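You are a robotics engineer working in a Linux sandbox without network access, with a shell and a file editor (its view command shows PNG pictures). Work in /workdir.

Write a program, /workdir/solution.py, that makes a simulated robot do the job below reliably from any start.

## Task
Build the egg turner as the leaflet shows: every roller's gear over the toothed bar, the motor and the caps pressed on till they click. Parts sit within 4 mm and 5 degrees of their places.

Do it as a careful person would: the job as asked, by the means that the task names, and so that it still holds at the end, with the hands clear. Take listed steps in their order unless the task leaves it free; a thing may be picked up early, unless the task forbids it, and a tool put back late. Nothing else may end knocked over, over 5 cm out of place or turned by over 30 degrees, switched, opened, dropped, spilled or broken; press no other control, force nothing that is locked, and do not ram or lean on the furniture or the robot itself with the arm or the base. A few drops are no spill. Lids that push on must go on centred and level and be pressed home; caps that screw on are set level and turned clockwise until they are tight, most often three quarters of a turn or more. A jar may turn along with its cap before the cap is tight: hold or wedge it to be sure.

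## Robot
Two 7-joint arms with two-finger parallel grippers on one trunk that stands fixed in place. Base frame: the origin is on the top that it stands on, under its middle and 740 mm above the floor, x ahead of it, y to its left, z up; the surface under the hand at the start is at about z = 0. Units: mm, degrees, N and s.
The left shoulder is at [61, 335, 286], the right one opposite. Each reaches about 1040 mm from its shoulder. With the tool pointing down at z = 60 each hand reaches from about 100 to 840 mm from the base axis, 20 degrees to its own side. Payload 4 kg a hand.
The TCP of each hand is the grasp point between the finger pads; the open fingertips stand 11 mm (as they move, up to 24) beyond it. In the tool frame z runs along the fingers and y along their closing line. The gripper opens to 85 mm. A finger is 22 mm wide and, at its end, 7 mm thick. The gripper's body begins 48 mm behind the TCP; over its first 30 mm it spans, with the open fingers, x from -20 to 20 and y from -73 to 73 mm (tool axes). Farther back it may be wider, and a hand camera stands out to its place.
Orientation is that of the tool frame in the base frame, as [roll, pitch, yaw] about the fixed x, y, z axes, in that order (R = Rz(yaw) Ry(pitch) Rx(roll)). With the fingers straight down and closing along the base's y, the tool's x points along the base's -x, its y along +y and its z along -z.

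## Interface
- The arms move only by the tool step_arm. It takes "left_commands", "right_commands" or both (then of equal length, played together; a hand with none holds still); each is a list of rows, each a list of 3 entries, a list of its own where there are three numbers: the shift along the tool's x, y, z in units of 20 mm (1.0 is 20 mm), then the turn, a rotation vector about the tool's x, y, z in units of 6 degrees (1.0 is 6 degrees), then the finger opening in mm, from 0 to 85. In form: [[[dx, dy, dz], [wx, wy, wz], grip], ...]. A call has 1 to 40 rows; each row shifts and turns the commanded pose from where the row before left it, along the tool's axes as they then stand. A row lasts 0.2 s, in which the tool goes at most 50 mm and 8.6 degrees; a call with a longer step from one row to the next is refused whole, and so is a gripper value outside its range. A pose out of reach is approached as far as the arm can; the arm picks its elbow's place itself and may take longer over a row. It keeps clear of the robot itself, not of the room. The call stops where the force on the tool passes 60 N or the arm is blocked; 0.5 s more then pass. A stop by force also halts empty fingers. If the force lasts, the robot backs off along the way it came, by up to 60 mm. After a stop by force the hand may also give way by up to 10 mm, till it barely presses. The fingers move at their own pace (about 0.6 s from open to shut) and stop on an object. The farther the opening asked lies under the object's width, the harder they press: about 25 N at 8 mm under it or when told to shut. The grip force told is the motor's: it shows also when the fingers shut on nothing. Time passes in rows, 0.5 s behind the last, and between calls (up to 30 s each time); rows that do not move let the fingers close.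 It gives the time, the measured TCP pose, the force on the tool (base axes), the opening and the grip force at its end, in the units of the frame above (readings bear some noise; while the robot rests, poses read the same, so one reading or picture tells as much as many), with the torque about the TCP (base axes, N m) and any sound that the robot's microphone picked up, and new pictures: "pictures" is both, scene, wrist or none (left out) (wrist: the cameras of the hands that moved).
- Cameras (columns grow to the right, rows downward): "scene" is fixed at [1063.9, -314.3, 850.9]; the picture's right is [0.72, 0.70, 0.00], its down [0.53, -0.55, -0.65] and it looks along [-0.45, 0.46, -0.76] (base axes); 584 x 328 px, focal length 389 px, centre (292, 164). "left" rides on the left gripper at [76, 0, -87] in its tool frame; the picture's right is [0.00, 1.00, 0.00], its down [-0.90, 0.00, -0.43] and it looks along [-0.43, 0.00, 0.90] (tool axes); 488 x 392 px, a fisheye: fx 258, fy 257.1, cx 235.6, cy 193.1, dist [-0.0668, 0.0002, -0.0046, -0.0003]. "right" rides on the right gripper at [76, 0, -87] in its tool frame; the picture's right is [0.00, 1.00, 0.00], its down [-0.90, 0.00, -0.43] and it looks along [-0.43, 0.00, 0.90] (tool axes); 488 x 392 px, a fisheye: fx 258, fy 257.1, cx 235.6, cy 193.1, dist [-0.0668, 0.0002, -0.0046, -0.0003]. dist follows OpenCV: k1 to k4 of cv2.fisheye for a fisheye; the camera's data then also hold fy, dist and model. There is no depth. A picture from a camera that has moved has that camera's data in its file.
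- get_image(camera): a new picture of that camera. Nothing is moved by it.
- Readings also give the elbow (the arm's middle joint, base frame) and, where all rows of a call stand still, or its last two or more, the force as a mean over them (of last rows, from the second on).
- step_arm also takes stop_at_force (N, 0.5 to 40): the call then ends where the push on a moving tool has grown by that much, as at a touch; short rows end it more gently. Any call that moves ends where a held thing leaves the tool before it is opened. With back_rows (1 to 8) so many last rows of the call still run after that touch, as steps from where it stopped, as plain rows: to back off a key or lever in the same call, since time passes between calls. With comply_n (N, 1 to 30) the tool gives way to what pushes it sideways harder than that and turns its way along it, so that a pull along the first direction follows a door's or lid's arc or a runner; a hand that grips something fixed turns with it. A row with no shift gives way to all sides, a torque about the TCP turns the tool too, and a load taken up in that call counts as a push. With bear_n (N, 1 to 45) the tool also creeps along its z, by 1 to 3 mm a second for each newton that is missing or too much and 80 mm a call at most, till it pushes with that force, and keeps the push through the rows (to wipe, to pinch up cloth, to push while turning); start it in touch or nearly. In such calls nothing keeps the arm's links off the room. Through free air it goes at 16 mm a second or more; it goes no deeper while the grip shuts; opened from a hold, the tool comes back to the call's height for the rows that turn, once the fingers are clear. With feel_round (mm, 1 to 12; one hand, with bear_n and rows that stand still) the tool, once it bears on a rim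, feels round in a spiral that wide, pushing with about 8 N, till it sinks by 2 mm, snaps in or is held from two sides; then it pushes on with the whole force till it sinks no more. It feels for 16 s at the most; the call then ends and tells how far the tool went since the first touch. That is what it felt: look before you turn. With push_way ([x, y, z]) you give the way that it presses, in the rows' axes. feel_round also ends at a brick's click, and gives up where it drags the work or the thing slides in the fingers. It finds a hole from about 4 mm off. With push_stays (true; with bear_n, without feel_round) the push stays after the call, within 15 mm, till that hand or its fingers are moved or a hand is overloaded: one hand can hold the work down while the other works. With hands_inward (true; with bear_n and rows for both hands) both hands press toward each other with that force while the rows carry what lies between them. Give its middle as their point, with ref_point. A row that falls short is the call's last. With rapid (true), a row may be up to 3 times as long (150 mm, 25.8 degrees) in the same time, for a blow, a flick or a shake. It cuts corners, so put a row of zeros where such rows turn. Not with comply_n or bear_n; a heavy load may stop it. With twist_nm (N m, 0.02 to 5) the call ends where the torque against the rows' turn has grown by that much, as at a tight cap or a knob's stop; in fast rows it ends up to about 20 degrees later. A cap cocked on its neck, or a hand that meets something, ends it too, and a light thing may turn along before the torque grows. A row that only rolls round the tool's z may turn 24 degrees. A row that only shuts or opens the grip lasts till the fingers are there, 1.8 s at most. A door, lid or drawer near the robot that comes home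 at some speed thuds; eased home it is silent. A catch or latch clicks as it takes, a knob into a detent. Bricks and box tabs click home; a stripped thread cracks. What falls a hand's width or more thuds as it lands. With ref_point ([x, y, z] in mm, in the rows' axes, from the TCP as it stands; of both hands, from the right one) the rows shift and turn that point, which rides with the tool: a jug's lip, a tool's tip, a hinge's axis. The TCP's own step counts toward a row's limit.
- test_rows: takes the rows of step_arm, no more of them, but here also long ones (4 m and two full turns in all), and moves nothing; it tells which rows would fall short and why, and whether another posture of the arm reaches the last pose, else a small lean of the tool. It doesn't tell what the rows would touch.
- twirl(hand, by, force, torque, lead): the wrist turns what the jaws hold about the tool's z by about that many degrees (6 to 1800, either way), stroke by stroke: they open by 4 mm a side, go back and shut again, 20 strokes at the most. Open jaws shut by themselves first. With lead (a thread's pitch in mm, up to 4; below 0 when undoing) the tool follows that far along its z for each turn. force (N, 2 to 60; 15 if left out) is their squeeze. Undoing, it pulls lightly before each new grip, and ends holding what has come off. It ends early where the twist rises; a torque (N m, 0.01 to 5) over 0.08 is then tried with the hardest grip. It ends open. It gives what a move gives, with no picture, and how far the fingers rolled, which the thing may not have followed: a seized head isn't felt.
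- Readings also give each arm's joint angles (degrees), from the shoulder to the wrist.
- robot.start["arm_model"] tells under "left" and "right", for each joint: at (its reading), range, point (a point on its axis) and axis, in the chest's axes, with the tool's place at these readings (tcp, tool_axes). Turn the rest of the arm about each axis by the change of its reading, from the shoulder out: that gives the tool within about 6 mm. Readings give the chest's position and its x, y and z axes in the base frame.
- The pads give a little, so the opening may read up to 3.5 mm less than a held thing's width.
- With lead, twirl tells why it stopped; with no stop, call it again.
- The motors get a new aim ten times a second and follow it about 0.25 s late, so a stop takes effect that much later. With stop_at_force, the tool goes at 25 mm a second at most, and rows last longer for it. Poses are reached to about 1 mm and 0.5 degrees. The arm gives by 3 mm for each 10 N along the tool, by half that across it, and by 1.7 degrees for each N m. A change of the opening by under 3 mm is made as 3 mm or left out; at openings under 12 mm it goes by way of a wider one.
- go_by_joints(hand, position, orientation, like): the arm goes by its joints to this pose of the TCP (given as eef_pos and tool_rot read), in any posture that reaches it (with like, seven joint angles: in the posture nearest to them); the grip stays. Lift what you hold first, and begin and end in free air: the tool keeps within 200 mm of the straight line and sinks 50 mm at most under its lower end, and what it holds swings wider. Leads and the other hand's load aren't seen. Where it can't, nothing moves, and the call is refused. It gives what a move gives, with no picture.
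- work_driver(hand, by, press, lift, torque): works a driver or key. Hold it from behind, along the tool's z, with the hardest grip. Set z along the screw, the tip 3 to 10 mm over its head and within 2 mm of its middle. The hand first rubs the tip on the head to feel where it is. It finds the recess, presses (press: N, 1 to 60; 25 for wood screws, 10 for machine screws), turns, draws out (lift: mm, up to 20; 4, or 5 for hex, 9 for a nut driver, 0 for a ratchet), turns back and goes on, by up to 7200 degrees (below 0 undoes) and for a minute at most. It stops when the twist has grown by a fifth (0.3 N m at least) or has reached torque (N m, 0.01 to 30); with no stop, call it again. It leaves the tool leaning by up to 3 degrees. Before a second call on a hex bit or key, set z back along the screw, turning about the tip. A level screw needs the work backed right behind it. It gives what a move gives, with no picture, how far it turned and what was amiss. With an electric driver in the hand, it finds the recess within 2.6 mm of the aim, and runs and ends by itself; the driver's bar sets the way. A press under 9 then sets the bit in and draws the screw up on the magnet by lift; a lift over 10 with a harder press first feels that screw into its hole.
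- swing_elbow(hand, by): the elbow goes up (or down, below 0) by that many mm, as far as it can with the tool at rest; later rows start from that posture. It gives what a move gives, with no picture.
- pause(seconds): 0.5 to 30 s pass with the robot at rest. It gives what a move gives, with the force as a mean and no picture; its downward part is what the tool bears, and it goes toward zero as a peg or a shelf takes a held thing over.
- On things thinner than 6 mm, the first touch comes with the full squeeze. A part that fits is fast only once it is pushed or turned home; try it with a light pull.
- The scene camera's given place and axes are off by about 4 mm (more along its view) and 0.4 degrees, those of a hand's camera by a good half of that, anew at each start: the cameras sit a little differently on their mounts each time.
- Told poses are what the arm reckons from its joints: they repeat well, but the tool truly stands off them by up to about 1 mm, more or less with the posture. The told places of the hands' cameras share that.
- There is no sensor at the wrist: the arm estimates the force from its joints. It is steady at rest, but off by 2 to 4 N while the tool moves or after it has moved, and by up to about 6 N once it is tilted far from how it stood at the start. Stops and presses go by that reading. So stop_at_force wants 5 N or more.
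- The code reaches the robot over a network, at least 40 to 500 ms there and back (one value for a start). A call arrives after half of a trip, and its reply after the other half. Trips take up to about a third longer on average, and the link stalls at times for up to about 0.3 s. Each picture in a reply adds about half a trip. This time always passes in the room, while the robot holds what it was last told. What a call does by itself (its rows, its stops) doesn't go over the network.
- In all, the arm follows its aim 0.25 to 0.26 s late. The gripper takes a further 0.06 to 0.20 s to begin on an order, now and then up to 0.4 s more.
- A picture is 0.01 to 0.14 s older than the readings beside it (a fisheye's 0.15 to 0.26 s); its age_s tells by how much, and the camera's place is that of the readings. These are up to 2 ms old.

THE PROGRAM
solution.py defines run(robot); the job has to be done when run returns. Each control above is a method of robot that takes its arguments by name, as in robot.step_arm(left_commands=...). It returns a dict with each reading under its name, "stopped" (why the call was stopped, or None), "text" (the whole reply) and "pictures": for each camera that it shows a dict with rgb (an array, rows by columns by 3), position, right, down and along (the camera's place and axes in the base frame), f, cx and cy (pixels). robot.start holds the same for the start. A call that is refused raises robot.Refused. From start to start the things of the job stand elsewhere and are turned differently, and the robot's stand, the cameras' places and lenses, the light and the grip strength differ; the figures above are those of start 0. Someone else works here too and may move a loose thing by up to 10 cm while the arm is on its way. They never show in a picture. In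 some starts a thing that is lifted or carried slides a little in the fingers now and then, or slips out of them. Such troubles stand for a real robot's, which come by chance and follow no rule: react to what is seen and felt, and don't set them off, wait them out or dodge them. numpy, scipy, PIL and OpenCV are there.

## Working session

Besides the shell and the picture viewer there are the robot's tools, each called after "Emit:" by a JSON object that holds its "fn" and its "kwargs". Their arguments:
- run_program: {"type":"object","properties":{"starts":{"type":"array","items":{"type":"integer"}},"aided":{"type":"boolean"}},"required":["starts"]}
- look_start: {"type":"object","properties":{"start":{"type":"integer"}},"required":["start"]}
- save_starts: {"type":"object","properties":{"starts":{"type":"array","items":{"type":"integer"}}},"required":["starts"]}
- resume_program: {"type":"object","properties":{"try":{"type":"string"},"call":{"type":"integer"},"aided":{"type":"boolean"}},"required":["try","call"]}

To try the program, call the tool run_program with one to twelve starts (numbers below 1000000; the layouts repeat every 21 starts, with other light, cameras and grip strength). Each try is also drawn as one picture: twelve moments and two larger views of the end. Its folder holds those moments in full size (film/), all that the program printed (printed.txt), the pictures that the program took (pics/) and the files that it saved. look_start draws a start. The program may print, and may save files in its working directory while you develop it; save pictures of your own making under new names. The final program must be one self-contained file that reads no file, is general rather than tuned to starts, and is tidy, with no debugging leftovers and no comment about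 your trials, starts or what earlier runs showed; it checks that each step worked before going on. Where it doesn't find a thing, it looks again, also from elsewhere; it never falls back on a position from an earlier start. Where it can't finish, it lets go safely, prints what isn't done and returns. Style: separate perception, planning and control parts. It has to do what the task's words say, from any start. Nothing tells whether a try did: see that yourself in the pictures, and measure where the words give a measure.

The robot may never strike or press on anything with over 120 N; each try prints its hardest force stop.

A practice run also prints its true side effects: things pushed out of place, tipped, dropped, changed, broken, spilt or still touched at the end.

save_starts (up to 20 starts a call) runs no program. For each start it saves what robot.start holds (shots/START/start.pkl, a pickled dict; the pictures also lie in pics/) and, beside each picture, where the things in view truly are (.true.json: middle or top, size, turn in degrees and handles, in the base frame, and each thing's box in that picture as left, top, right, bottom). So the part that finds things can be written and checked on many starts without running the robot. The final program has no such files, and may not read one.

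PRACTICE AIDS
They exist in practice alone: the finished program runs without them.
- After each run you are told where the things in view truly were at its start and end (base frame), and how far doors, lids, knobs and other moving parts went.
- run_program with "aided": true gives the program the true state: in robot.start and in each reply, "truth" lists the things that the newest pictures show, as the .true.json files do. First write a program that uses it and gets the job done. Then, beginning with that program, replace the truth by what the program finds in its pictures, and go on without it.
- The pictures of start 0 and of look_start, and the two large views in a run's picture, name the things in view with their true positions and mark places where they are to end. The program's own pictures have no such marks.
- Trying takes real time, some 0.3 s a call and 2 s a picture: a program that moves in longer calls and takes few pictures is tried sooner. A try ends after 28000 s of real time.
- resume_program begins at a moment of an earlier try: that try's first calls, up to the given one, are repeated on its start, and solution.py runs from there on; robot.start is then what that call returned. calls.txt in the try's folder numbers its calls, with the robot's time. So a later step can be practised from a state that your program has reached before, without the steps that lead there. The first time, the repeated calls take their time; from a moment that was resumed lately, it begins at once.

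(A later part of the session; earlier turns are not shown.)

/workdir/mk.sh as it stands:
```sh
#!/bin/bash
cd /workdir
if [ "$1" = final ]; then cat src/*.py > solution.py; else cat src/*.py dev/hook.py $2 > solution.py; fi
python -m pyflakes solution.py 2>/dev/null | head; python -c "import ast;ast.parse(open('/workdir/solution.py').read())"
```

```bash
cd /workdir; cat src/28_world.py src/30_plan.py
```

```text
# ======================================================================================
# Perception: what is where
# ======================================================================================

@dataclasses.dataclass(eq=False)
class Thing:
    kind: Kind
    pose: np.ndarray            # in the base frame; once fitted, in the frame's own coordinates
    examined: bool = False      # whether a close look has shown how it lies


class World:
    """The board, the frame, the loose parts and the parts that sit in the frame."""

    def __init__(self):
        self.board = self.frame = None
        self.loose, self.fitted = [], []

    @property
    def level(self):
        """The height of the board's top."""
        return BOARD_THICKNESS if self.frame is None else self.frame[2, 3]

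    def scene(self, without=None, kind=None):
        """The shapes and poses of what stands on the board, or of one kind of it."""
        things = [(t, t.pose) for t in self.loose] + [(t, self.frame @ t.pose) for t in self.fitted]
        scene = [(t.kind.shape, pose) for t, pose in things if t is not without and kind in (None, t.kind)]
        if kind is None and self.frame is not None and without is not FRAME:
            scene.append((FRAME.shape, self.frame))
        if kind is None and self.board is not None:
            scene.append((RESTS, self.board))
        return scene

    def obstacles(self, without=None):
        table = (TABLE_SHAPE, shift(z=self.level - BOARD_THICKNESS))
        return self.scene(without) + [(BOARD.shape, self.board), table]

    def ground(self, places, without=None):
        """The height of whatever lies at these (x, y) places."""
        obstacles, down = self.obstacles(without), np.array([[0.0, 0.0, -1.0]])
        return np.array([200 - min(shape.cast(pose, np.r_[place[:2], 200], down)[0] for shape, pose in obstacles)
                         for place in places])


def area_round(place, radius):
    return tuple((max(low, middle - radius), min(high, middle + radius))
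                 for (low, high), middle in zip(WORK_AREA, place))


def brightness(views, pose, points):
    """The mean brightness that the views show at some points of a thing; nan if none shows them."""
    points, seen = apply(pose, points), []
    for view in views:
        seen += list(view.sample(view.rgb, view.project(points[view.shows(points)])).mean(-1))
    return np.mean(seen) if seen else np.nan


def gear_first(views, pose):
    """Of a roller's two ways round, the one whose gear looks the darker."""
    other = pose @ flat(-10.5, 0, 0, 180)
    gear = [(x, y, 11.5) for x in (65, 67, 69) for y in (-4, 0, 4)]
    return other if brightness(views, other, gear) < brightness(views, pose, gear) else pose


def closed_end_first(views, pose):
    """Of a lying cap's two ways round, the one that has the groove under its head."""
    def groove(candidate):
        angles = np.radians(np.arange(-40, 41, 10))
        rings = [[(-8.2 * np.cos(a), 8.2 * np.sin(a), z) for a in angles] for z in (1.3, 3.3, 5.0)]
        before, middle, head = (np.log(brightness(views, candidate, ring) + 10) for ring in rings)
        return before + head - 2 * middle

    other = pose @ turn("x", 180)
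    return other if groove(other) > groove(pose) else pose


def hole_up(views, pose):
    """Whether a standing cap shows its hole."""
    rings = [[(*(radius * heading(a)), 7.5) for a in range(0, 360, 30)] for radius in (1.5, 5.5)]
    return brightness(views, pose, rings[0]) < 0.6 * brightness(views, pose, rings[1])


def resting(world, kind, pose, eye, without):
    """The pose moved along the line of sight to where it would lie on what is below it."""
    length = kind.shape.high[0] if kind not in (CAP, MOTOR) else 0.0
    along = np.linspace(-length, length, 27 if length else 1)
    lowest = -apply(pose_of(pose[:3, :3], (0, 0, 0)), kind.shape.corners)[:, 2].min()
    sight, pitch = (pose[:3, 3] - eye) / (pose[2, 3] - eye[2]), 0.0
    for _ in range(2):
        ground = world.ground(apply(pose, np.outer(along, (1, 0, 0))), without)
        pitches = np.linspace(-20, 20, 81) if length else np.zeros(1)
        heights = (ground + np.outer(np.tan(np.radians(pitches)), along)).max(1) + 1e-3 * np.abs(pitches)
        pitch = pitches[heights.argmin()]
        pose = shift(*(sight * (heights.min() + lowest - pose[2, 3]))) @ pose
    return pose @ turn("y", pitch)


def best_of(fits):
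    return max(fits, key=lambda fit: fit.support * min(1.0, fit.seen / 20))


def fit_cap(views, world, place, without=None):
    """Fit a cap near a place: standing, upside down or lying on its side."""
    scene, eye = world.scene(without), views[-1].eye
    standing = fit_outline(views, CAP, resting(world, CAP, flat(*place), eye, without),
                           (5, 5, 1, 0.01, 0.01, 0.01), scene, (5, 3, 2, 1.5))
    middle = resting(world, CAP, flat(*place) @ turn("y", 90), eye, without)[:3, 3]
    lying = best_of([fit_outline(views, CAP, flat(*middle, yaw) @ turn("y", 90), (1, 5, 5, 15, 0.01, 0.01),
                                 scene, (5, 3, 2, 1.5)) for yaw in range(0, 180, 30)])
    if lying.support > standing.support + 0.05:
        return dataclasses.replace(lying, pose=closed_end_first(views, lying.pose))
    if hole_up(views, standing.pose):
        return dataclasses.replace(standing, pose=standing.pose @ turn("y", 180))
    return standing


def fit_loose(views, world, kind, guesses, without=None, tilting=3.0):
    """The best fit of a loose part, begun from each guess."""
    if kind is CAP:
        return best_of([fit_cap(views, world, guess[:3, 3], without) for guess in guesses])
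    slack = (6, 6, 2, 8, 8, 8) if kind is MOTOR else (10, 10, 4, 0.1, tilting, 5)
    reaches = (5, 4, 3, 2, 1.5) if kind is MOTOR else (8, 5, 3, 2, 1.5)
    fit = best_of([fit_outline(views, kind, guess, slack, world.scene(without), reaches) for guess in guesses])
    return dataclasses.replace(fit, pose=gear_first(views, fit.pose)) if kind is ROLLER else fit


def convincing(fit):
    return fit.support > 0.55 and fit.seen >= 20


def search(views, world, kind, count, area=WORK_AREA, without=None):
    """Fits of up to count parts of a kind that aren't yet known, the likeliest first."""
    scene, found = world.scene(without), []
    if kind is CAP:
        groups = [[flat(*place)] for place, _ in cap_guesses(views, world.level, count + 4, area, scene)]
    elif kind is MOTOR:
        groups = [[pose @ turn("z", yaw) for yaw in (0, 45, 90, 135)]
                  for pose, in motor_guesses(views, world.level, 3, area, scene)]
    else:
        groups = oblong_guesses(views, kind, world.level, count + 1, area, world.scene(without, kind))
    for guesses in groups:
        eye = min((view.eye for view in views), key=lambda e: np.linalg.norm(e - guesses[0][:3, 3]))
        near = [view for view in views if np.linalg.norm((view.eye - guesses[0][:3, 3])[:2]) < 0.9 * view.eye[2]]
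        fit = fit_loose(near or views, world, kind, guesses, without, tilting=0.3)
        if fit.support < 0.75 and kind is not CAP:
            fallen = [resting(world, kind, guess, eye, without) for guess in guesses]
            fit = best_of([fit, fit_loose(near or views, world, kind, fallen, without)])
        others = [pose for _, pose in world.scene(without, kind)] + [other.pose for other in found]
        if convincing(fit) and all(np.linalg.norm(fit.pose[:3, 3] - pose[:3, 3]) > 12 for pose in others):
            found.append(fit)
        if len(found) == count:
            break
    return found


def refind(views, world, thing):
    """A loose part's fit where it was last seen, or near there; None if the views don't show it."""
    fit = fit_loose(views, world, thing.kind, [thing.pose], thing)
    if fit.support > 0.75 and convincing(fit):
        return fit
    radius = 40 if thing.kind is CAP else 130 + thing.kind.shape.high[0]
    fit = best_of([fit] + search(views, world, thing.kind, 1, area_round(thing.pose[:3, 3], radius), thing))
    return fit if convincing(fit) else None


def find_base(views, world, kind):
    """The pose of the frame or of the board, or None."""
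    last = world.frame if kind is FRAME else world.board
    guesses = [] if last is None else [last]
    guesses += oblong_guesses(views, kind, world.level, 1, WORK_AREA, ())[0]
    slack = (15, 15, 3 if kind is FRAME else 0.01, 0.01, 0.01, 5)
    fits = []
    for guess in guesses:
        fitted = [(thing.kind.shape, guess @ thing.pose) for thing in world.fitted]
        fits.append(fit_outline(views, kind, guess, slack, fitted if kind is FRAME else world.scene(),
                                (12, 8, 5, 3, 2, 1.5)))
    return best_of(fits).pose if convincing(best_of(fits)) else None


def track_frame(views, world, held=()):
    """The frame's pose if it still stands about where it stood, else None."""
    fit = fit_outline(views, FRAME, world.frame, (3, 3, 0.3, 0.01, 0.01, 1.5), world.scene(FRAME) + list(held),
                      (4, 2, 1.5))
    return fit.pose if convincing(fit) else None


def fit_held(view, kind, expected):
    """How a part sits between the pads, which fix all but its slide and pitch along them."""
    sideways = int(np.argmax(np.abs(expected[1, :3])))
    slack = np.array([3.0, 3.0, 3.0, 0.3, 0.3, 0.3])
    slack[int(np.argmax(np.abs(expected[2, :3])))] = 1.0
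    slack[sideways], slack[3 + sideways] = 0.3, 2.0
    if kind is CAP:
        kind = dataclasses.replace(kind, layers=((kind.shape, "any"),), contrast=15)
    fit = fit_outline([view], kind, view.hand @ expected, slack, (), (5, 3, 2, 1.5))
    if fit.support < 0.7:
        slack[slack >= 1] *= 3
        slides = [shift(z=20) @ turn("y", pitch) @ shift(x, 0, z - 20) @ expected
                  for pitch in (0, -8, 8, -20, 20) for x, z in ((0, 0), (0, 5), (-7, 0), (7, 0))]
        wide = best_of([fit_outline([view], kind, view.hand @ slid, slack, (), (8, 5, 3, 2, 1.5)) for slid in slides])
        fit = wide if wide.support > fit.support + 0.1 else fit
    return dataclasses.replace(fit, pose=inverse(view.hand) @ fit.pose)


# ======================================================================================
# Planning
# ======================================================================================

SHOULDERS = {"left": np.array([61.0, 335.0, 286.0]), "right": np.array([61.0, -335.0, 286.0])}
WRIST_TO_TCP, REACH, WRIST_TURN = 309.5, 714.0, 140.0
CLEAR_HEIGHT = 140.0            # of the TCP, at which a held part passes over everything
CAMERA_PLACE = np.array([76.0, 0.0, -87.0])

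# The leaflet's steps: each part with its seats in the frame.
STEPS = (
    (BAR, [flat(MOTOR_X - BAR_PIN_X, BAR_Y, FLOOR)]),
    (ROLLER, [flat(x, 0, 22.55, 90) for x in NOTCHES[::-1]]),
    (KEEPER, [flat(0, y, WALL_TOP + 4) for y in (82, -82)]),
    (CAP, [flat(x, y, WALL_TOP + 8 + 7.5) for x, y in PINS[::-1]]),
    (MOTOR, [flat(MOTOR_X, 0, FLOOR)]),
    (DRIVE_ARM, [flat(MOTOR_X, BAR_Y / 2, FLOOR + MOTOR_TOP + 4, 90)]),
    (DIVIDER, [flat(0, y, 49.5) for y in SLOTS[::-1]]),
)


@dataclasses.dataclass
class Grasp:
    hold: np.ndarray            # the hand's pose in the part's coordinates
    width: float                # of the part between the pads
    opening: float              # of the fingers as they come down over it
    cost: float = 0.0
    final: bool = True          # whether the part can be put into its seat from this grasp


@dataclasses.dataclass
class Move:
    """Take a thing with one hand and bring it to a seat, or else to a free place on the board."""
    side: str
    thing: Thing
    grasp: Grasp
    goal: np.ndarray            # in the frame's coordinates for a seat, else in the base frame
    seat: np.ndarray = None


def bearing(side, pose):
    x, y = (pose[:3, 3] - SHOULDERS[side])[:2]
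    return float(np.degrees(np.arctan2(y, x)))


def wrist_of(pose):
    return apply(pose, (0, 0, -WRIST_TO_TCP))


def raised(pose, height=CLEAR_HEIGHT):
    return shift(z=max(0.0, height - pose[2, 3])) @ pose


def stretch(side, pose):
    return float(np.linalg.norm(wrist_of(raised(pose)) - SHOULDERS[side]))


def reaches(side, pose):
    return (stretch(side, pose) <= REACH and abs(wrap(yaw_of(pose) - bearing(side, pose))) <= WRIST_TURN
            and wrist_of(pose)[0] > 330)


def pulled_in(side, pose):
    """The pose moved toward the shoulder till the arm reaches it."""
    while stretch(side, pose) > REACH:
        way = (SHOULDERS[side] - wrist_of(pose))[:2]
        pose = shift(*(5 * way / np.linalg.norm(way))) @ pose
    return pose


def camera_pose(place, yaw, lean=0.0):
    """The hand's pose that puts its camera at a place."""
    pose = hand_pose((0, 0, 0), yaw, lean)
    return shift(*(np.asarray(place, float) - apply(pose, CAMERA_PLACE))) @ pose


def look_pose(side, target, yaw, height, slant=15.0):
    """A pose from which the camera, that high over the target, sees it back along that slant."""
    def candidate(turned, lean):
        place = np.r_[target[:2] + height * np.tan(np.radians(slant)) * heading(turned), target[2] + height]
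        return camera_pose(place, turned, lean)

    outward = bearing(side, shift(*target))
    pose = candidate(outward + np.clip(wrap(yaw - outward), -WRIST_TURN + 10, WRIST_TURN - 10), 0)
    if stretch(side, pose) < REACH + 30:
        return pulled_in(side, pose)
    for lean in (0, 10, 20):
        pose = candidate(outward, lean)
        if reaches(side, pose):
            break
    return pulled_in(side, pose)


def route(side, start, goal):
    """Poses from start to goal that turn the wrist the way it can go, and keep it within reach."""
    yaws = [bearing(side, p) + wrap(yaw_of(p) - bearing(side, p)) for p in (start, goal)]
    tilts = [six_of(inverse(hand_pose(p[:3, 3], yaw)) @ p) for p, yaw in zip((start, goal), yaws)]
    turning = abs(yaws[1] - yaws[0]) + np.linalg.norm(tilts[1] - tilts[0])
    count = int(np.ceil(max(turning / 7.5, np.linalg.norm(goal[:3, 3] - start[:3, 3]) / 36, 1)))
    poses = []
    for share in np.arange(1, count + 1) / count:
        def mix(a, b):
            return a + (b - a) * share
        pose = hand_pose((0, 0, mix(start[2, 3], goal[2, 3])), mix(*yaws)) @ nudge(mix(*tilts))
        poses.append(shift(*(mix(wrist_of(start), wrist_of(goal)) - wrist_of(pose))[:2]) @ pose)
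    return poses


def hold_at(point, flip, lean, depth, width, roll=0.0):
    """The hand's pose that has a point depth behind the fingertips, in the middle between the pads."""
    return (turn("z", flip) @ shift(*point) @ turn("x", 180 + roll) @ turn("y", lean)
            @ shift(z=depth - fingertip(width)))


def lying(thing):
    return 45 < tilt_of(thing.pose) < 135


def grasps(thing):
    """The ways to take a thing. The camera's side of the hand is toward the near end of a strip."""
    kind, found = thing.kind, []

    def add(width, opening, flips, places, leans, depth, final=True, rolls=(0,), base=np.eye(4), cost=0.0):
        for flip, (rank, (x, z)), lean, roll in itertools.product(flips, enumerate(places), leans, rolls):
            hold = base @ hold_at((x, 0, z), flip, lean, depth - 11 * np.sin(np.radians(abs(lean))), width, roll)
            found.append(Grasp(hold, width, opening, cost + rank + (abs(lean) + abs(roll)) / 8, final))

    both, leans = (0, 180), (0, 10, -10, 20, -20)
    if kind is BAR:
        add(11, 26, [180], [(-126.5, 20)], leans, 8)
        add(11, 26, [0], [(126.5, 20)], leans, 8, final=False)
    elif kind is ROLLER:
        add(22, 32, both, [(10, 0), (30, 0), (-10, 0)], (0,), 4, rolls=(0, 10, -10))
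        add(22, 32, both, [(10, 0), (30, 0), (-10, 0)], leans[1:], 6.5, rolls=(0, 10, -10))
    elif kind is KEEPER:
        add(16, 28, both, [(36, 0)], leans[:3], 3)
        add(16, 24, both, [(0, 0), (50, 0)], leans, 3, final=False)
    elif kind is DRIVE_ARM:
        add(18, 28, both, [(-22, 0)], leans[:3], 3)
        add(18, 26, both, [(0, 0), (22, 0)], leans, 3, final=False)
    elif kind is DIVIDER:
        add(4, 20, both, [(30, 8), (55, 8)], leans, 7)
    elif kind is MOTOR:
        level = inverse(thing.pose) @ flat(*apply(thing.pose, (0, 0, 22)), yaw_of(thing.pose)) @ shift(z=-22)
        add(46, 60, both, [(0, 22), (0, 26)], leans, 7)
        for base in (np.eye(4), level):
            add(46, 58, both, [(0, 22), (0, 26)], leans + (30, -30), 7, final=False, base=base)
            add(38, 50, (90, 270), [(0, 22), (0, 26)], leans + (30, -30), 7, final=False, base=base)
    elif lying(thing):
        add(16.5, 28, both, [(0, 0), (3, 0), (-3, 0), (5.5, 0), (-5.5, 0)], leans + (25, -25, 45, -45), 6.6,
            final=False, rolls=(0, 15, -15), base=turn("y", -90))
    else:
        upright = tilt_of(thing.pose) < 90
        add(17, 28, range(0, 360, 15), [(0, 0), (4, 0), (-4, 0), (0, 3)], (0, 10, 20) + (() if upright else (-25,)),
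            5, final=upright, base=np.eye(4) if upright else turn("y", 180))
    return sorted(found, key=lambda grasp: grasp.cost)


def clearance(points, obstacles):
    """How far the nearest of the points stays from the obstacles, up to 20 mm."""
    least = 20.0
    for shape, pose in obstacles:
        local = apply(inverse(pose), points)
        local = local[((local > shape.low - least) & (local < shape.high + least)).all(1)]
        if len(local):
            least = min(least, shape.distance(local).min())
    return least


def hand_room(hand, grasp, obstacles):
    """The room that the fingers have round a part, both open and shut on it."""
    points = np.vstack([gripper_shape(int(opening)).skin for opening in (grasp.width, grasp.opening)])
    points = apply(hand, points)
    return clearance(points[points[:, 2] < 90], obstacles)


def seat_variants(kind, seat):
    turns = range(0, 360, 15) if kind is CAP else (0, 180) if kind.reversible else (0,)
    return [seat @ turn("z", angle) for angle in turns]


def carried(kind, hold):
    """The hold as it counts for setting down: a roller may turn about its own axle."""
    if kind is not ROLLER:
        return hold
    return turn("x", -np.degrees(np.arctan2(hold[2, 1] * np.sign(hold[1, 1]), abs(hold[1, 1])))) @ hold


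def seat_cost(world, side, kind, variant, hold):
    """What speaks against filling a seat this way round; None where the hand can't."""
    in_frame = variant @ carried(kind, hold)
    hand = world.frame @ in_frame
    if not reaches(side, hand) or (kind is DRIVE_ARM and in_frame[1, 3] < BAR_Y / 2):
        return None
    if kind is CAP:
        return abs(wrap(yaw_of(in_frame) + 90)) / 30
    return abs(wrap(yaw_of(hand) - bearing(side, hand))) / 100


def plan_seating(world, thing, seats, sides, obstacles=None):
    """The best move that takes a thing straight to one of the seats, with its cost; or None."""
    obstacles = world.obstacles(thing) if obstacles is None else obstacles
    options = []
    for grasp, (side, side_cost) in itertools.product(grasps(thing), sides.items()):
        hand = thing.pose @ grasp.hold
        if grasp.final and reaches(side, hand):
            cost = grasp.cost + side_cost + abs(wrap(yaw_of(hand) - bearing(side, hand))) / 100
            options.append((cost, side, grasp))
    best = None
    for cost, side, grasp in sorted(options, key=lambda option: option[0]):
        if best and cost >= best[0]:
            break
        ends = [(extra + 2 * rank, seat, variant) for rank, seat in enumerate(seats)
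                for variant in seat_variants(thing.kind, seat)
                for extra in [seat_cost(world, side, thing.kind, variant, grasp.hold)] if extra is not None]
        room = hand_room(thing.pose @ grasp.hold, grasp, obstacles) if ends else -1
        if room > 0:
            extra, seat, variant = min(ends, key=lambda end: end[0])
            cost += extra + max(0.0, 2 - room) * 2
            if not best or cost < best[0]:
                best = cost, Move(side, thing, grasp, variant, seat)
    return best


def free_places(world, without):
    """Places on the board with room around them, the roomiest and most central first."""
    scene, places = world.scene(without), []
    for x, y in itertools.product(range(-120, 121, 30), range(-400, 401, 20)):
        place = apply(world.board, (x, y, 0))
        ring = np.array([np.r_[place[:2] + r * heading(a), world.level + 5]
                         for r in (0, 20, 40) for a in range(0, 360, 45)])
        room = clearance(ring, scene)
        if room > 2:
            places.append((np.hypot(x + 20, (y + 30) / 3) / 20 - room, place))
    return [place for _, place in sorted(places, key=lambda item: item[0])]


def set_down_pose(world, thing, grasp, attitude, place):
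    """The part's pose when it, or else a fingertip, has just come down to the board."""
    corners = np.vstack([thing.kind.shape.corners, apply(grasp.hold, gripper_shape(int(grasp.width)).corners)])
    heights = apply(attitude, corners)[:, 2]
    own = heights[:len(thing.kind.shape.corners)].min()
    lowest = min(own, heights.min() - 0.5)
    return shift(place[0], place[1], world.level - lowest) @ attitude if own - lowest < 3.5 else None


def plan_setting_down(world, thing, sides, attitudes, useful=lambda pose: True):
    """A move that sets a thing down on a free place in one of the attitudes, if useful likes it there."""
    obstacles, verdicts, takes = world.obstacles(thing), {}, []
    for grasp, (side, side_cost) in itertools.product(grasps(thing), sides.items()):
        hand = thing.pose @ grasp.hold
        if reaches(side, hand) and any(set_down_pose(world, thing, grasp, a, (0, 0)) is not None
                                       for a in attitudes[:1]):
            takes.append((grasp.cost + side_cost, side, grasp))
    takes.sort(key=lambda take: take[0])
    takes = list(itertools.islice((t for t in takes if hand_room(thing.pose @ t[2].hold, t[2], obstacles) > 0.3), 12))
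    places = free_places(world, thing)[:40] if takes else []
    for (_, side, grasp), (i, place), (j, attitude) in itertools.product(takes, enumerate(places), enumerate(attitudes)):
        goal = set_down_pose(world, thing, grasp, attitude, place)
        hand = goal @ carried(thing.kind, grasp.hold)
        if (reaches(side, hand) and hand_room(shift(z=3) @ hand, grasp, obstacles) > 2
                and clearance(apply(shift(z=5) @ goal, thing.kind.shape.skin), obstacles) > 4):
            if (i, j) not in verdicts:
                verdicts[i, j] = useful(goal)
            if verdicts[i, j]:
                return Move(side, thing, grasp, goal)
    return None


def plan_tipping(world, thing, sides):
    """A move that tips a cap by most of a quarter turn toward standing; its weight does the rest."""
    attitude = turn("y", 17 if lying(thing) else 107)
    if not lying(thing):
        attitude = attitude @ turn("z", 0)
    yaws = sorted(range(-180, 180, 30), key=lambda yaw: abs(wrap(yaw - yaw_of(thing.pose @ turn("y", -90)))))
    return plan_setting_down(world, thing, sides, [turn("z", yaw) @ attitude for yaw in yaws])


def plan_move(world, thing, seats, sides):
    """The next move for a thing: to a seat, or else one that brings it nearer to that; or None."""
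    def direct(candidate, among):
        if candidate.kind is CAP and tilt_of(candidate.pose) > 45:
            return plan_tipping(world, candidate, among)
        seating = plan_seating(world, candidate, seats, among, world.obstacles(thing))
        return seating and seating[1]

    move = direct(thing, sides)
    if move:
        return move
    lie = turn("y", 90 * round(tilt_of(thing.pose) / 90)) if thing.kind is CAP else np.eye(4)
    start = yaw_of(thing.pose @ inverse(lie))
    attitudes = [turn("z", yaw) @ lie for yaw in sorted(range(-180, 180, 30), key=lambda y: abs(wrap(y - start)))]
    was = thing.pose

    def useful(goal):
        thing.pose = goal
        onward = direct(thing, sides)
        thing.pose = was
        return onward is not None

    return plan_setting_down(world, thing, sides, attitudes, useful)
```

```bash
cd /workdir; cat src/40_control.py src/50_job.py; cat dev/hook.py dev/base.py
```

```text
# ======================================================================================
# Control
# ======================================================================================

class Trouble(Exception):
    """A step didn't go as planned; the job backs off, looks and tries again."""


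class Arm:
    """One arm with its gripper and camera. It keeps the pose last commanded, which rows build on."""

    def __init__(self, robot, side):
        self.robot, self.side = robot, side
        self._read(robot.start)
        self.aim, self.grip = self.pose, 85.0
        picture = robot.start["pictures"][side]
        axes = Rotation.from_matrix(np.transpose([picture[k] for k in ("right", "down", "along")])).as_matrix()
        self.mount = inverse(self.pose) @ pose_of(axes, picture["position"])

    def _read(self, reply):
        self.reply = reply
        rotation = Rotation.from_euler("xyz", reply[self.side + "_tool_rot"], degrees=True)
        self.pose = pose_of(rotation.as_matrix(), reply[self.side + "_eef_pos"])
        self.opening = reply[self.side + "_grip_width"]
        self.force = np.asarray(reply[self.side + "_force"], float)
        self.joints = np.asarray(reply[self.side + "_joint angles"], float)

    @property
    def clicked(self):
        return "click" in self.reply["text"].lower()

    def _rows(self, way, pace):
        rows, last = [], self.aim
        for pose in way:
            step = six_of(inverse(last) @ pose)
            count = max(1, int(np.ceil(max(np.linalg.norm(step[:3]) / pace, np.linalg.norm(step[3:]) / 8.4))))
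            for k in range(count):
                along = nudge(step * k / count)[:3, :3].T @ step[:3]
                rows.append([(along / count / 20).tolist(), (step[3:] / count / 6).tolist(), self.grip])
            last = pose
        return rows

    def move(self, *way, grip=None, still=0, pace=48.0, **options):
        """Go through the poses in straight lines. Tells why the robot stopped, if it did."""
        self.grip = self.grip if grip is None else float(grip)
        rows = self._rows(way, pace) + [[[0, 0, 0], [0, 0, 0], self.grip]] * still
        self.aim = way[-1] if way else self.aim
        while rows:
            batch, rows = rows[:40], rows[40:]
            wanted = {k: v for k, v in options.items() if k != "pictures" or not rows}
            try:
                self._read(self.robot.step_arm(**{self.side + "_commands": batch}, **wanted))
            except self.robot.Refused as refusal:
                self.aim = self.pose
                raise Trouble(f"the {self.side} arm refused a move: {refusal}") from refusal
            if self.reply["stopped"]:
                self.aim = self.pose
                return self.reply["stopped"]
        return None

    def go(self, *way, **options):
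        """A move through free air, which has to arrive."""
        stopped = self.move(*way, **options)
        miss = six_of(inverse(self.aim) @ self.pose)
        if stopped or np.linalg.norm(miss[:3]) > 6 or np.linalg.norm(miss[3:]) > 3:
            self.aim = self.pose
            raise Trouble(f"the {self.side} arm didn't arrive: {stopped or 'it fell short'}")

    def travel(self, goal, **options):
        """Up, across at a clear height and down again."""
        start, end = raised(self.aim), raised(goal)
        way = [start, start] if start[2, 3] > self.aim[2, 3] + 1 else []
        way += route(self.side, start, end)
        self.go(*way, *([end, goal] if end[2, 3] > goal[2, 3] + 1 else []), **options)

    def view(self):
        return View(self.reply["pictures"][self.side], self.pose, self.mount, self.opening)

    def look(self, goal=None, direct=False, **options):
        """Come to rest, at a goal if there is one, and take a picture."""
        if goal is None or direct:
            self.go(*([] if goal is None else [goal]), still=3, pictures="wrist", **options)
        else:
            self.travel(goal, still=3, pictures="wrist", **options)
        return self.view()

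    def unwind(self, goal):
        """Go to a pose by the joints, into the plain posture with the elbow up."""
        sign, outward = (-1 if self.side == "left" else 1), bearing(self.side, goal)
        like = [sign * outward, 25, 0, 90, 0, 65, sign * wrap(yaw_of(goal) - outward)]
        orientation = Rotation.from_matrix(goal[:3, :3]).as_euler("xyz", degrees=True)
        try:
            self._read(self.robot.go_by_joints(hand=self.side, position=goal[:3, 3].tolist(),
                                               orientation=orientation.tolist(), like=like))
        except self.robot.Refused as refusal:
            raise Trouble(f"the {self.side} arm can't change its posture: {refusal}") from refusal
        self.aim = self.pose if self.reply["stopped"] else goal

    @property
    def park_pose(self):
        return hand_pose((480, 480 if self.side == "left" else -480, 280), 0)

    def feel(self, goal, force=6.0, pace=4.0, **options):
        """Move slowly toward a goal. Tells whether something was touched on the way."""
        stopped = self.move(goal, stop_at_force=force, pace=pace, **options)
        return stopped is not None

    def press(self, force, seconds=2.0, **options):
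        """Bear straight down with a force. Tells whether a click was heard."""
        self.move(still=int(seconds / 0.2), bear_n=force, push_way=(-self.aim[2, :3]).tolist(), **options)
        self.aim = self.pose
        return self.clicked


# ======================================================================================
# The job
# ======================================================================================

SURVEY = (("right", -200), ("right", 40), ("left", 480), ("left", 260))
KIT = ((BAR, 1), (ROLLER, 6), (KEEPER, 2), (DIVIDER, 2), (DRIVE_ARM, 1), (MOTOR, 1), (CAP, 4))
ENTRY = {BAR: 12, ROLLER: 28, KEEPER: 23, CAP: 14, MOTOR: 12, DRIVE_ARM: 18, DIVIDER: 23}


class Job:
    def __init__(self, robot):
        self.arms = {side: Arm(robot, side) for side in SHOULDERS}
        self.world, self.active = World(), None
        self.held = self.hold = None    # the thing in the active hand, and its pose in that hand

    # ---- Arms -------------------------------------------------------------------------

    def use(self, side):
        """Give one arm the work space, after the other has left it."""
        arm = self.arms[side]
        if self.active not in (None, arm):
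            self.active.travel(self.active.park_pose)
        self.active = arm
        if abs(arm.joints[2]) > 70 and self.held is None:
            arm.go(raised(arm.aim, 230))
            arm.unwind(arm.park_pose)
        return arm

    def sides(self):
        return {side: 0.0 if arm is self.active else 1.5 for side, arm in self.arms.items()}

    # ---- Looking ----------------------------------------------------------------------

    def get_ready(self):
        """Bring both arms into a plain posture, and find the cameras' seats and the kit."""
        for arm in self.arms.values():
            arm.unwind(arm.park_pose)
        views = []
        for side in ("right", "left"):
            arm = self.use(side)
            own = [arm.look(camera_pose((610, y, 380), 0, 12), grip=85) for s, y in SURVEY if s == side]
            self.calibrate(arm, views + own)
            for view in own:
                view.mount = arm.mount
            views += own
        self.take_stock(views)

    def calibrate(self, arm, views):
        frame = find_base(views, self.world, FRAME)
        if frame is None:
            raise Trouble("the frame isn't in sight")
        middle = frame[:3, 3] + (0, 0, 120)
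        poses = [hand_pose(middle, yaw) for yaw in (-60, 20, 100)] + [camera_pose(middle + (-100, 0, 130), 0, 35)]
        close = [arm.look(pulled_in(arm.side, pose)) for pose in poses]
        arm.mount, self.world.frame = fit_mount(close, frame)

    def take_stock(self, views):
        """Find the frame, the board and all loose parts anew."""
        world = self.world
        world.loose = []
        for kind in (FRAME, BOARD):
            pose = find_base(views, world, kind)
            if pose is None:
                raise Trouble(f"the {kind.name} isn't in sight")
            setattr(world, kind.name, pose)
        for kind, count in KIT:
            count -= sum(thing.kind is kind for thing in world.fitted + [self.held] if thing)
            world.loose += [Thing(kind, fit.pose) for fit in (search(views, world, kind, count) if count else [])]

    def survey(self, again=0):
        """Look over the whole table; when that is done again, from other places."""
        x, dy, height = ((610, 0, 380), (660, -90, 300), (560, 90, 300))[again % 3]
        stations = SURVEY if self.active.side == "right" else SURVEY[:1:-1] + SURVEY[1::-1]
        self.take_stock([self.use(side).look(pulled_in(side, camera_pose((x, y + dy, height), 0, 12)), grip=85)
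                         for side, y in stations])

    def examine(self, thing, side, yaw):
        """Look closely at a loose part, and follow it if it has been moved."""
        arm, small = self.use(side), thing.kind in (CAP, MOTOR)
        for _ in range(3):
            target = thing.pose[:3, 3]
            stations = ((150, 32), (160, -5)) if small else ((230, 20),)
            views = [arm.look(look_pose(side, target, yaw, *station), grip=85) for station in stations]
            fit = refind(views, self.world, thing)
            if fit is None:
                break
            thing.pose, thing.examined = fit.pose, True
            if np.linalg.norm(fit.pose[:3, 3] - target) < 25:
                return views
        self.world.loose.remove(thing)
        raise Trouble(f"a {thing.kind.name} isn't where it was")

    def watch_frame(self, views):
        """Bring the frame's pose up to date, with a wider look if it has been moved."""
        arm, world = self.active, self.world
        held = [] if self.held is None else [(self.held.kind.shape, views[-1].hand @ self.hold)]
        pose = track_frame(views, world, held)
        if pose is not None:
            world.frame = pose
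            return
        above = camera_pose(world.frame[:3, 3] + (50, 0, 340), 0, 5)
        pose = find_base([arm.look(pulled_in(arm.side, above))], world, FRAME)
        if pose is not None:
            world.frame = pose
        raise Trouble("the frame has been moved")

    def watch_held(self, view):
        """Bring the held part's pose in the hand up to date."""
        fit = fit_held(view, self.held.kind, self.hold)
        if fit.support < 0.4:
            raise Trouble(f"the {self.held.kind.name} isn't in the hand as it was")
        self.hold = fit.pose

    # ---- Handling ---------------------------------------------------------------------

    def choose(self, kind, seats):
        """Pick the next loose part, look at it and plan its move."""
        world = self.world
        things = [thing for thing in world.loose if thing.kind is kind]
        plans = [plan for thing in things for plan in [plan_seating(world, thing, seats, self.sides())] if plan]
        if plans:
            move = min(plans, key=lambda plan: plan[0])[1]
            thing, side, yaw = move.thing, move.side, yaw_of(move.thing.pose @ move.grasp.hold)
        else:
            thing = things[0]
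            side = min(SHOULDERS, key=lambda s: np.linalg.norm(thing.pose[:3, 3] - SHOULDERS[s]))
            yaw = bearing(side, thing.pose)
        views = self.examine(thing, side, yaw)
        move = plan_move(world, thing, seats, self.sides())
        if move is None:
            raise Trouble(f"there is no way to take the {kind.name}")
        if move.side != side:
            views = self.examine(thing, move.side, yaw_of(thing.pose @ move.grasp.hold))
            move = plan_move(world, thing, seats, {move.side: 0.0, side: 50.0})
            if move is None:
                raise Trouble(f"there is no way to take the {kind.name}")
        return move, views

    def pick(self, move, views):
        arm, thing, grasp = self.use(move.side), move.thing, move.grasp
        top = apply(thing.pose, thing.kind.shape.corners)[:, 2].max()
        hand = thing.pose @ grasp.hold
        rise = top + 8 - apply(hand, gripper_shape(int(grasp.opening)).corners)[:, 2].min()
        view = arm.look(shift(z=rise) @ hand, grip=grasp.opening)
        slack = (2, 2, 1, 0.01, 0.01, 0.01) if thing.kind is CAP else (2, 2, 1, 0.3, 0.5, 1)
        scene = self.world.scene(thing)
        if not fit_outline([view], thing.kind, thing.pose, slack, scene, (4, 2, 1.5)).support > 0.4:
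            raise Trouble(f"the {thing.kind.name} has been moved")
        thing.pose = fit_outline(views + [view], thing.kind, thing.pose, slack, scene, (3, 2, 1.5)).pose
        hand = thing.pose @ grasp.hold
        if arm.feel(hand, still=1) and arm.pose[2, 3] > hand[2, 3] + 2.5:
            raise Trouble(f"the fingers met something over the {thing.kind.name}")
        before = arm.pose
        arm.move(grip=0, still=1)
        if not grasp.width - 4.5 < arm.opening < grasp.width + 3:
            arm.move(grip=grasp.opening, still=1)
            raise Trouble(f"the fingers didn't shut on the {thing.kind.name}")
        hold = inverse(before) @ thing.pose
        planned = inverse(grasp.hold)
        self.held, self.hold = thing, shift(hold[0, 3] - planned[0, 3], 0, hold[2, 3] - planned[2, 3]) @ planned
        self.hold = inverse(carried(thing.kind, inverse(self.hold)))
        self.world.loose.remove(thing)
        arm.go(shift(z=20) @ arm.aim, pace=7)

    def let_go(self, width):
        """Open a little and draw the fingers straight up."""
        arm = self.active
        thing, self.held = self.held, None
        thing.pose = arm.pose @ self.hold
        arm.move(grip=width, still=1)
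        arm.move(shift(z=25) @ arm.aim, pace=8)
        return thing

    def set_down(self, move):
        arm, hand = self.active, move.goal @ inverse(self.hold)
        arm.travel(shift(z=15) @ hand)
        arm.feel(hand, pace=2.5, still=1)
        thing = self.let_go(move.grasp.opening)
        if thing.kind is CAP:
            thing.pose = flat(*thing.pose[:3, 3])
        self.world.loose.append(thing)

    def line_up(self, move, lift, direct):
        """Hold the part that high over its seat, and look at both."""
        view = self.active.look(shift(z=lift) @ self.world.frame @ move.goal @ inverse(self.hold), direct)
        self.watch_held(view)
        self.watch_frame([view])

    def insert(self, move):
        arm, kind = self.active, move.thing.kind
        self.line_up(move, 70 - apply(move.goal, kind.shape.corners)[:, 2].min(), direct=False)
        side_step = shift(y=-2.5) if kind is BAR else np.eye(4)
        goal = move.goal
        self.line_up(dataclasses.replace(move, goal=side_step @ goal), ENTRY[kind], direct=True)
        hand = self.world.frame @ goal @ inverse(self.hold)
        arm.go(shift(z=ENTRY[kind] - 1) @ hand, still=1)
        arm.feel(shift(z=-1) @ hand, pace=2.5, still=3, pictures="wrist")
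        print("  down", kind.name, (arm.pose - hand)[:3, 3], arm.force, arm.reply["stopped"], arm.clicked)
        if kind in (CAP, MOTOR):
            click = arm.press(28, 3.0)
            print("  pressed", click, (arm.pose - hand)[:3, 3], arm.force, arm.reply["text"][:400])
            arm.go(shift(z=0.5) @ arm.pose, still=2)
        thing = self.let_go(move.grasp.width + (5 if kind is ROLLER else 8))
        thing.pose = move.seat
        self.world.fitted.append(thing)
        self.check(thing)

    def check(self, thing):
        """Look whether a part sits in its seat."""
        arm, world = self.active, self.world
        seat = world.frame @ thing.pose
        view = arm.look(look_pose(arm.side, seat[:3, 3], yaw_of(arm.aim), 200, 20), grip=85)
        self.watch_frame([view])
        fit = fit_outline([view], thing.kind, world.frame @ thing.pose, (3, 3, 3, 0.3, 2, 2), world.scene(thing))
        print("  check", thing.kind.name, round(fit.support, 2), fit.seen, six_of(inverse(world.frame @ thing.pose) @ fit.pose))

    # ---- Steps ------------------------------------------------------------------------

    def build(self, kind, seats):
        seats, troubles = list(seats), 0
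        while seats:
            try:
                if not any(thing.kind is kind for thing in self.world.loose):
                    self.survey(troubles)
                    if not any(thing.kind is kind for thing in self.world.loose):
                        raise Trouble(f"no {kind.name} is in sight")
                move, views = self.choose(kind, seats if kind is CAP else seats[:1])
                self.pick(move, views)
                if move.seat is None:
                    self.set_down(move)
                else:
                    self.insert(move)
                    seats = [seat for seat in seats if seat is not move.seat]
            except Trouble as trouble:
                print("TROUBLE", trouble)
                troubles += 1
                if troubles > 2 or self.held is not None:
                    raise

    def run(self):
        self.get_ready()
        for kind, seats in STEPS:
            self.build(kind, seats)
        self.active.travel(self.active.park_pose)


def run(robot):
    Job(robot).run()


# ---- dev logging ----
import pickle as _pk, traceback as _tb, time as _tm, sys as _sys, io as _io
_LOG=dict(views=[],calls=[],truth=[],events=[])
_view=Arm.view;_read=Arm._read;_run=run;_J=[None]
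def _state():
    j=_J[0]
    if j is None: return None
    w=j.world
    return dict(frame=w.frame,board=w.board,loose=[(t.kind.name,t.pose) for t in w.loose],fitted=[(t.kind.name,t.pose) for t in w.fitted],held=j.held and j.held.kind.name,hold=j.hold)
def _v(s):
    v=_view(s);p=s.reply['pictures'][s.side];f=_sys._getframe(2);who=[]
    while f and len(who)<3:
        if not f.f_code.co_name.startswith('<'): who.append(f.f_code.co_name)
        f=f.f_back
    _LOG['views'].append(dict(side=s.side,hand=s.pose,mount=s.mount,w=s.opening,pic={k:x for k,x in p.items() if k!='rgb'},png=cv2.imencode('.png',np.asarray(p['rgb']))[1],who=who,state=_state(),call=len(_LOG['calls']),truth=s.reply.get('truth')))
    return v
def _r(s,r):
    _read(s,r)
    if r is not s.robot.start: _LOG['calls'].append(dict(side=s.side,t=r['time'],pose=s.pose,aim=getattr(s,'aim',None),w=s.opening,f=s.force,q=s.joints,stopped=r['stopped'],text=r['text'],who=_sys._getframe(2).f_code.co_name+'<'+_sys._getframe(3).f_code.co_name))
Arm.view=_v;Arm._read=_r
_init=Job.__init__
def _i(s,robot): _init(s,robot);_J[0]=s
Job.__init__=_i
def _wrap(name):
    f=getattr(Job,name)
    def g(s,*a,**k):
        m=a[0] if a else None
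        d='%s %s cost %.1f %s'%(m.side,m.thing.kind.name,m.grasp.cost,np.round(m.thing.pose[:3,3])) if isinstance(m,Move) else ''
        print('[c%d v%d t%.0f] %s %s'%(len(_LOG['calls']),len(_LOG['views']),_LOG['calls'][-1]['t'] if _LOG['calls'] else 0,name,d))
        return f(s,*a,**k)
    setattr(Job,name,g)
for _n in ('pick','set_down','survey','recover'):
    if hasattr(Job,_n): _wrap(_n)
def run(robot):
    np.set_printoptions(precision=1,suppress=True,linewidth=170);t=_tm.process_time()
    try: _run(robot)
    except Exception: _tb.print_exc(file=_sys.stdout)
    _LOG['end']=_state();_pk.dump(_LOG,open('log.pkl','wb'));print('cpu %.0f'%(_tm.process_time()-t));print(' '*2000)
import sys,glob,pickle,time,types
sys.path.insert(0,'/workdir/dev')
from geo import mosaic,save
for f in sorted(glob.glob('/workdir/src/*.py')): exec(compile(open(f).read(),f,'exec'))
np.set_printoptions(precision=2,suppress=True,linewidth=170)
M0=pose_of(np.array([[0,1,0],[-0.9028,0,-0.4301],[-0.4301,0,0.9028]]).T,[75.7,0,-87.25]);M0[:3,:3]=Rotation.from_matrix(M0[:3,:3]).as_matrix()
STARTS=(0,1,2,3,4,5,8,10,13,14,18,19)
def data(st,run='009'):
    D=pickle.load(open(f'/workdir/runs/{run}_start{st}/shots.pkl','rb'))
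    try: M=pickle.load(open('/workdir/dev/mounts.pkl','rb'))
    except Exception: M={}
    for s in D['shots']: s['view']=View(s['pic'],s['pose'],M.get((st,s['side']),M0),s['w'])
    return D
def P(T): return np.r_[T[:3,3],Rotation.from_matrix(T[:3,:3]).as_euler('xyz',degrees=True)]
def overlay(view,items,k=2,around=None,half=(60,45),scene=(),gamma=1.0):
    im=cv2.resize((255*(view.rgb/255)**gamma).astype(np.uint8),None,fx=k,fy=k,interpolation=cv2.INTER_CUBIC)
    for shape,pose in items:
        _,px,n=outline(view,shape,pose,scene)
        for p in px:
            q=(p+.5)*k-.5;cv2.circle(im,(int(q[0]*16),int(q[1]*16)),10,(255,0,255),-1,cv2.LINE_AA,4)
    if around is not None:
        u=view.project(np.array(around,float));x=int(np.clip(u[0]-half[0],0,488-2*half[0]));y=int(np.clip(u[1]-half[1],0,392-2*half[1]))
        im=im[y*k:(y+2*half[1])*k,x*k:(x+2*half[0])*k]
    return im
```

```bash
cd /workdir; ./mk.sh; cat dev/t.py; cat dev/geo.py | head -70
```

```text
from base import *
W=pickle.load(open('worlds.pkl','rb'));KN={k.name:k for k,_ in KIT}
for st in STARTS[:12]:
    w=World();w.frame,w.board,L=W[st];w.loose=[Thing(KN[n],p) for n,p in L];act='left';out=[];t0=time.time()
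    for kind,seats in STEPS:
        seats=list(seats);n=0
        while seats and n<14:
            n+=1;sides={s:0. if s==act else 1.5 for s in SHOULDERS};ss=seats if kind is CAP else seats[:1]
            things=[t for t in w.loose if t.kind is kind];plans=[p for t in things for p in [plan_seating(w,t,ss,sides)] if p]
            th=min(plans,key=lambda p:p[0])[1].thing if plans else things[0]
            m=plan_move(w,th,ss,sides)
            if m is None: out.append('NONE '+kind.name+str(P(th.pose)));break
            act=m.side;h=th.pose@m.grasp.hold
            if m.seat is None:
                out.append('%s>%s%s(%d,%d|%d,%d)'%(kind.name[0],act[0],np.round(m.goal[:2,3]).astype(int),yaw_of(h),180-tilt_of(h),yaw_of(m.goal@m.grasp.hold),180-tilt_of(m.goal@m.grasp.hold)));th.pose=m.goal if tilt_of(m.goal)>45 or kind is not CAP else flat(*m.goal[:2,3],w.level+7.5)
            else:
                out.append('%s%s%.0f'%(kind.name[0].upper(),act[0],m.grasp.cost));w.loose.remove(th);th.pose=m.seat;w.fitted.append(th);seats=[s for s in seats if s is not m.seat]
    print(st,' '.join(out),'%.0fs'%(time.time()-t0))
import numpy as np, cv2, json, glob, os
from PIL import Image
class Cam:
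    def __init__(s,d,rgb=None):
        s.p=np.array(d['position'],float)
        R=np.array([d['right'],d['down'],d['along']],float)
        u,_,vt=np.linalg.svd(R); s.R=u@vt
        s.f=d['f']; s.fy=d.get('fy',d['f']); s.cx=d['cx']; s.cy=d['cy']
        s.k=np.array(d['dist'],float) if d.get('model')=='fisheye' else None
        s.rgb=d.get('rgb') if rgb is None else rgb
    def proj(s,P):
        q=(np.asarray(P,float)-s.p)@s.R.T
        if s.k is None:
            return np.stack([s.cx+s.f*q[...,0]/q[...,2], s.cy+s.fy*q[...,1]/q[...,2]],-1)
        r=np.hypot(q[...,0],q[...,1])+1e-9; t=np.arctan2(r,q[...,2]); t2=t*t
        d=t*(1+t2*(s.k[0]+t2*(s.k[1]+t2*(s.k[2]+t2*s.k[3]))))
        return np.stack([s.cx+s.f*d*q[...,0]/r, s.cy+s.fy*d*q[...,1]/r],-1)
    def ray(s,uv):
        uv=np.asarray(uv,float); x=(uv[...,0]-s.cx)/s.f; y=(uv[...,1]-s.cy)/s.fy
        if s.k is None: q=np.stack([x,y,np.ones_like(x)],-1)
        else:
            d=np.hypot(x,y)+1e-9; t=d.copy()
            for _ in range(12):
                t2=t*t; t=d/(1+t2*(s.k[0]+t2*(s.k[1]+t2*(s.k[2]+t2*s.k[3]))))
            q=np.stack([np.sin(t)*x/d,np.sin(t)*y/d,np.cos(t)],-1)
        q=q/np.linalg.norm(q,axis=-1,keepdims=True)
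        return q@s.R
    def hit(s,uv,z):
        r=s.ray(uv); return s.p+r*((z-s.p[2])/r[...,2])[...,None]
    def warp(s,o,a,b,w,h,interp=cv2.INTER_CUBIC):
        j,i=np.meshgrid(np.arange(w),np.arange(h))
        P=np.asarray(o,float)+j[...,None]*np.asarray(a,float)+i[...,None]*np.asarray(b,float)
        uv=s.proj(P).astype(np.float32)
        return cv2.remap(s.rgb,uv[...,0],uv[...,1],interp)
def load(path):
    path=path[:-4] if path.endswith('.png') else path
    return Cam(json.load(open(path+'.json')),np.array(Image.open(path+'.png').convert('RGB')))
def tri(cams,uvs):
    A=np.zeros((3,3));b=np.zeros(3)
    for c,uv in zip(cams,uvs):
        r=c.ray(uv);M=np.eye(3)-np.outer(r,r);A+=M;b+=M@c.p
    P=np.linalg.solve(A,b)
    return P,[np.round(c.proj(P)-np.array(uv),1) for c,uv in zip(cams,uvs)]
def top(c,x0,x1,y0,y1,z,k=2,grid=0):
    """picture: columns = +y, rows = +x"""
    im=c.warp([x0,y0,z],[0,1/k,0],[1/k,0,0],int((y1-y0)*k),int((x1-x0)*k)).copy()
    if grid:
        for x in np.arange(np.ceil(x0/grid)*grid,x1,grid):
            r=int((x-x0)*k); cv2.line(im,(0,r),(8,r),(255,0,255),1); cv2.putText(im,str(int(x)),(10,r+4),0,0.4,(255,0,255),1)
        for y in np.arange(np.ceil(y0/grid)*grid,y1,grid):
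            r=int((y-y0)*k); cv2.line(im,(r,0),(r,8),(255,0,255),1); cv2.putText(im,str(int(y)),(r-10,20),0,0.4,(255,0,255),1)
    return im
def save(im,name='a'):
    Image.fromarray(np.ascontiguousarray(im)).save(f'/workdir/v/{name}.png')
import pickle
def shots(run):
    S=pickle.load(open(glob.glob(f'/workdir/runs/{run}*/shots.pkl')[0],'rb'))
    for s in S: s['cam']=Cam(s['pic'])
    return S
def mosaic(ims,n,k=1.0,labels=None):
    ims=[cv2.resize(np.ascontiguousarray(i),None,fx=k,fy=k,interpolation=cv2.INTER_CUBIC) if k!=1 else i.copy() for i in ims]
    h=max(i.shape[0] for i in ims);w=max(i.shape[1] for i in ims)
    W=np.zeros((h*((len(ims)+n-1)//n),w*n,3),np.uint8)
    for j,i in enumerate(ims):
        if labels is not None: cv2.putText(i,str(labels[j]),(4,16),0,0.55,(255,0,255),2)
        W[j//n*h:j//n*h+i.shape[0],j%n*w:j%n*w+i.shape[1]]=i
    return W
```

Emit:
{"fn": "run_program", "kwargs": {"starts": [0], "aided": true}}

```text
start 0: the program ran to its end; ended at 469 s after 179 calls; force stops 0; side effects: none; picture: runs/010_start0/film.png
truly, at the start (base frame, mm): toothed bar middle [581.0, 380.0, 41.0], turned 180.0 degrees; egg roller middle [710.0, -135.0, 26.0], turned 180.0 degrees; egg roller middle [658.0, -135.0, 26.0], turned 180.0 degrees; egg roller middle [606.0, -135.0, 26.0], turned 180.0 degrees; egg roller middle [554.0, -135.0, 26.0], turned 180.0 degrees; egg roller middle [502.0, -135.0, 26.0], turned 180.0 degrees; egg roller middle [450.0, -135.0, 26.0], turned 180.0 degrees; keeper strip middle [580.0, 430.0, 23.0], turned 180.0 degrees; lane divider middle [580.0, 532.0, 24.0], turned 180.0 degrees; keeper strip middle [580.0, 482.0, 23.0], turned 180.0 degrees; lane divider middle [580.0, 578.0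, 24.0], turned 180.0 degrees; drive arm middle [690.0, 300.0, 22.0], turned 90.0 degrees; push cap middle [662.0, -22.0, 17.0], turned -104.0 degrees; push cap middle [609.0, -22.0, 17.0], turned 85.0 degrees; push cap middle [757.0, 59.0, 8.0], turned 86.0 degrees; push cap middle [758.0, 156.0, 8.0], turned -93.0 degrees
truly, at the end (base frame, mm): toothed bar middle [461.0, 174.0, 35.0], turned 90.0 degrees; egg roller middle [531.0, 60.0, 33.0], turned 90.0 degrees; egg roller middle [532.0, 96.0, 33.0], turned 90.0 degrees; egg roller middle [531.0, 132.0, 33.0], turned 90.0 degrees; egg roller middle [529.0, 241.0, 33.0], turned 90.0 degrees; egg roller middle [531.0, 205.0, 33.0], turned 90.0 degrees; egg roller middle [530.0, 168.0, 33.0], turned 90.0 degrees; keeper strip middle [447.0, 151.0, 47.0], turned 90.0 degrees; lane divider middle [580.0, 532.0, 24.0], turned 180.0 degrees; keeper strip middle [611.0, 151.0, 47.0], turned 90.0 degrees; lane divider middle [580.0, 578.0, 24.0], turned 180.0 degrees; drive arm middle [690.0, 300.0, 22.0], turned 90.0 degrees; push cap middle [448.0, 267.0, 74.0], turned -65.0 degrees; push cap middle [757.0, 59.0, 8.0], turned 86.0 degrees; push cap middle [705.0, -77.0, 17.0], turned -94.0 degrees; turner motor middle [683.0, 75.0, 31.0], turned 64.0 degrees
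498, in run
    self.build(kind, seats)
    ~~~~~~~~~~^^^^^^^^^^^^^
  File "solution.py", line 1482, in build
    move, views = self.choose(kind, seats if kind is CAP else seats[:1])
                  ~~~~~~~~~~~^^^^^^^^^^^^^^^^^^^^^^^^^^^^^^^^^^^^^^^^^^^
  File "solution.py", line 1383, in choose
    views = self.examine(thing, side, yaw)
  File "solution.py", line 1346, in examine
    raise Trouble(f"a {thing.kind.name} isn't where it was")
<run_path>.Trouble: a cap isn't where it was
cpu 38
```

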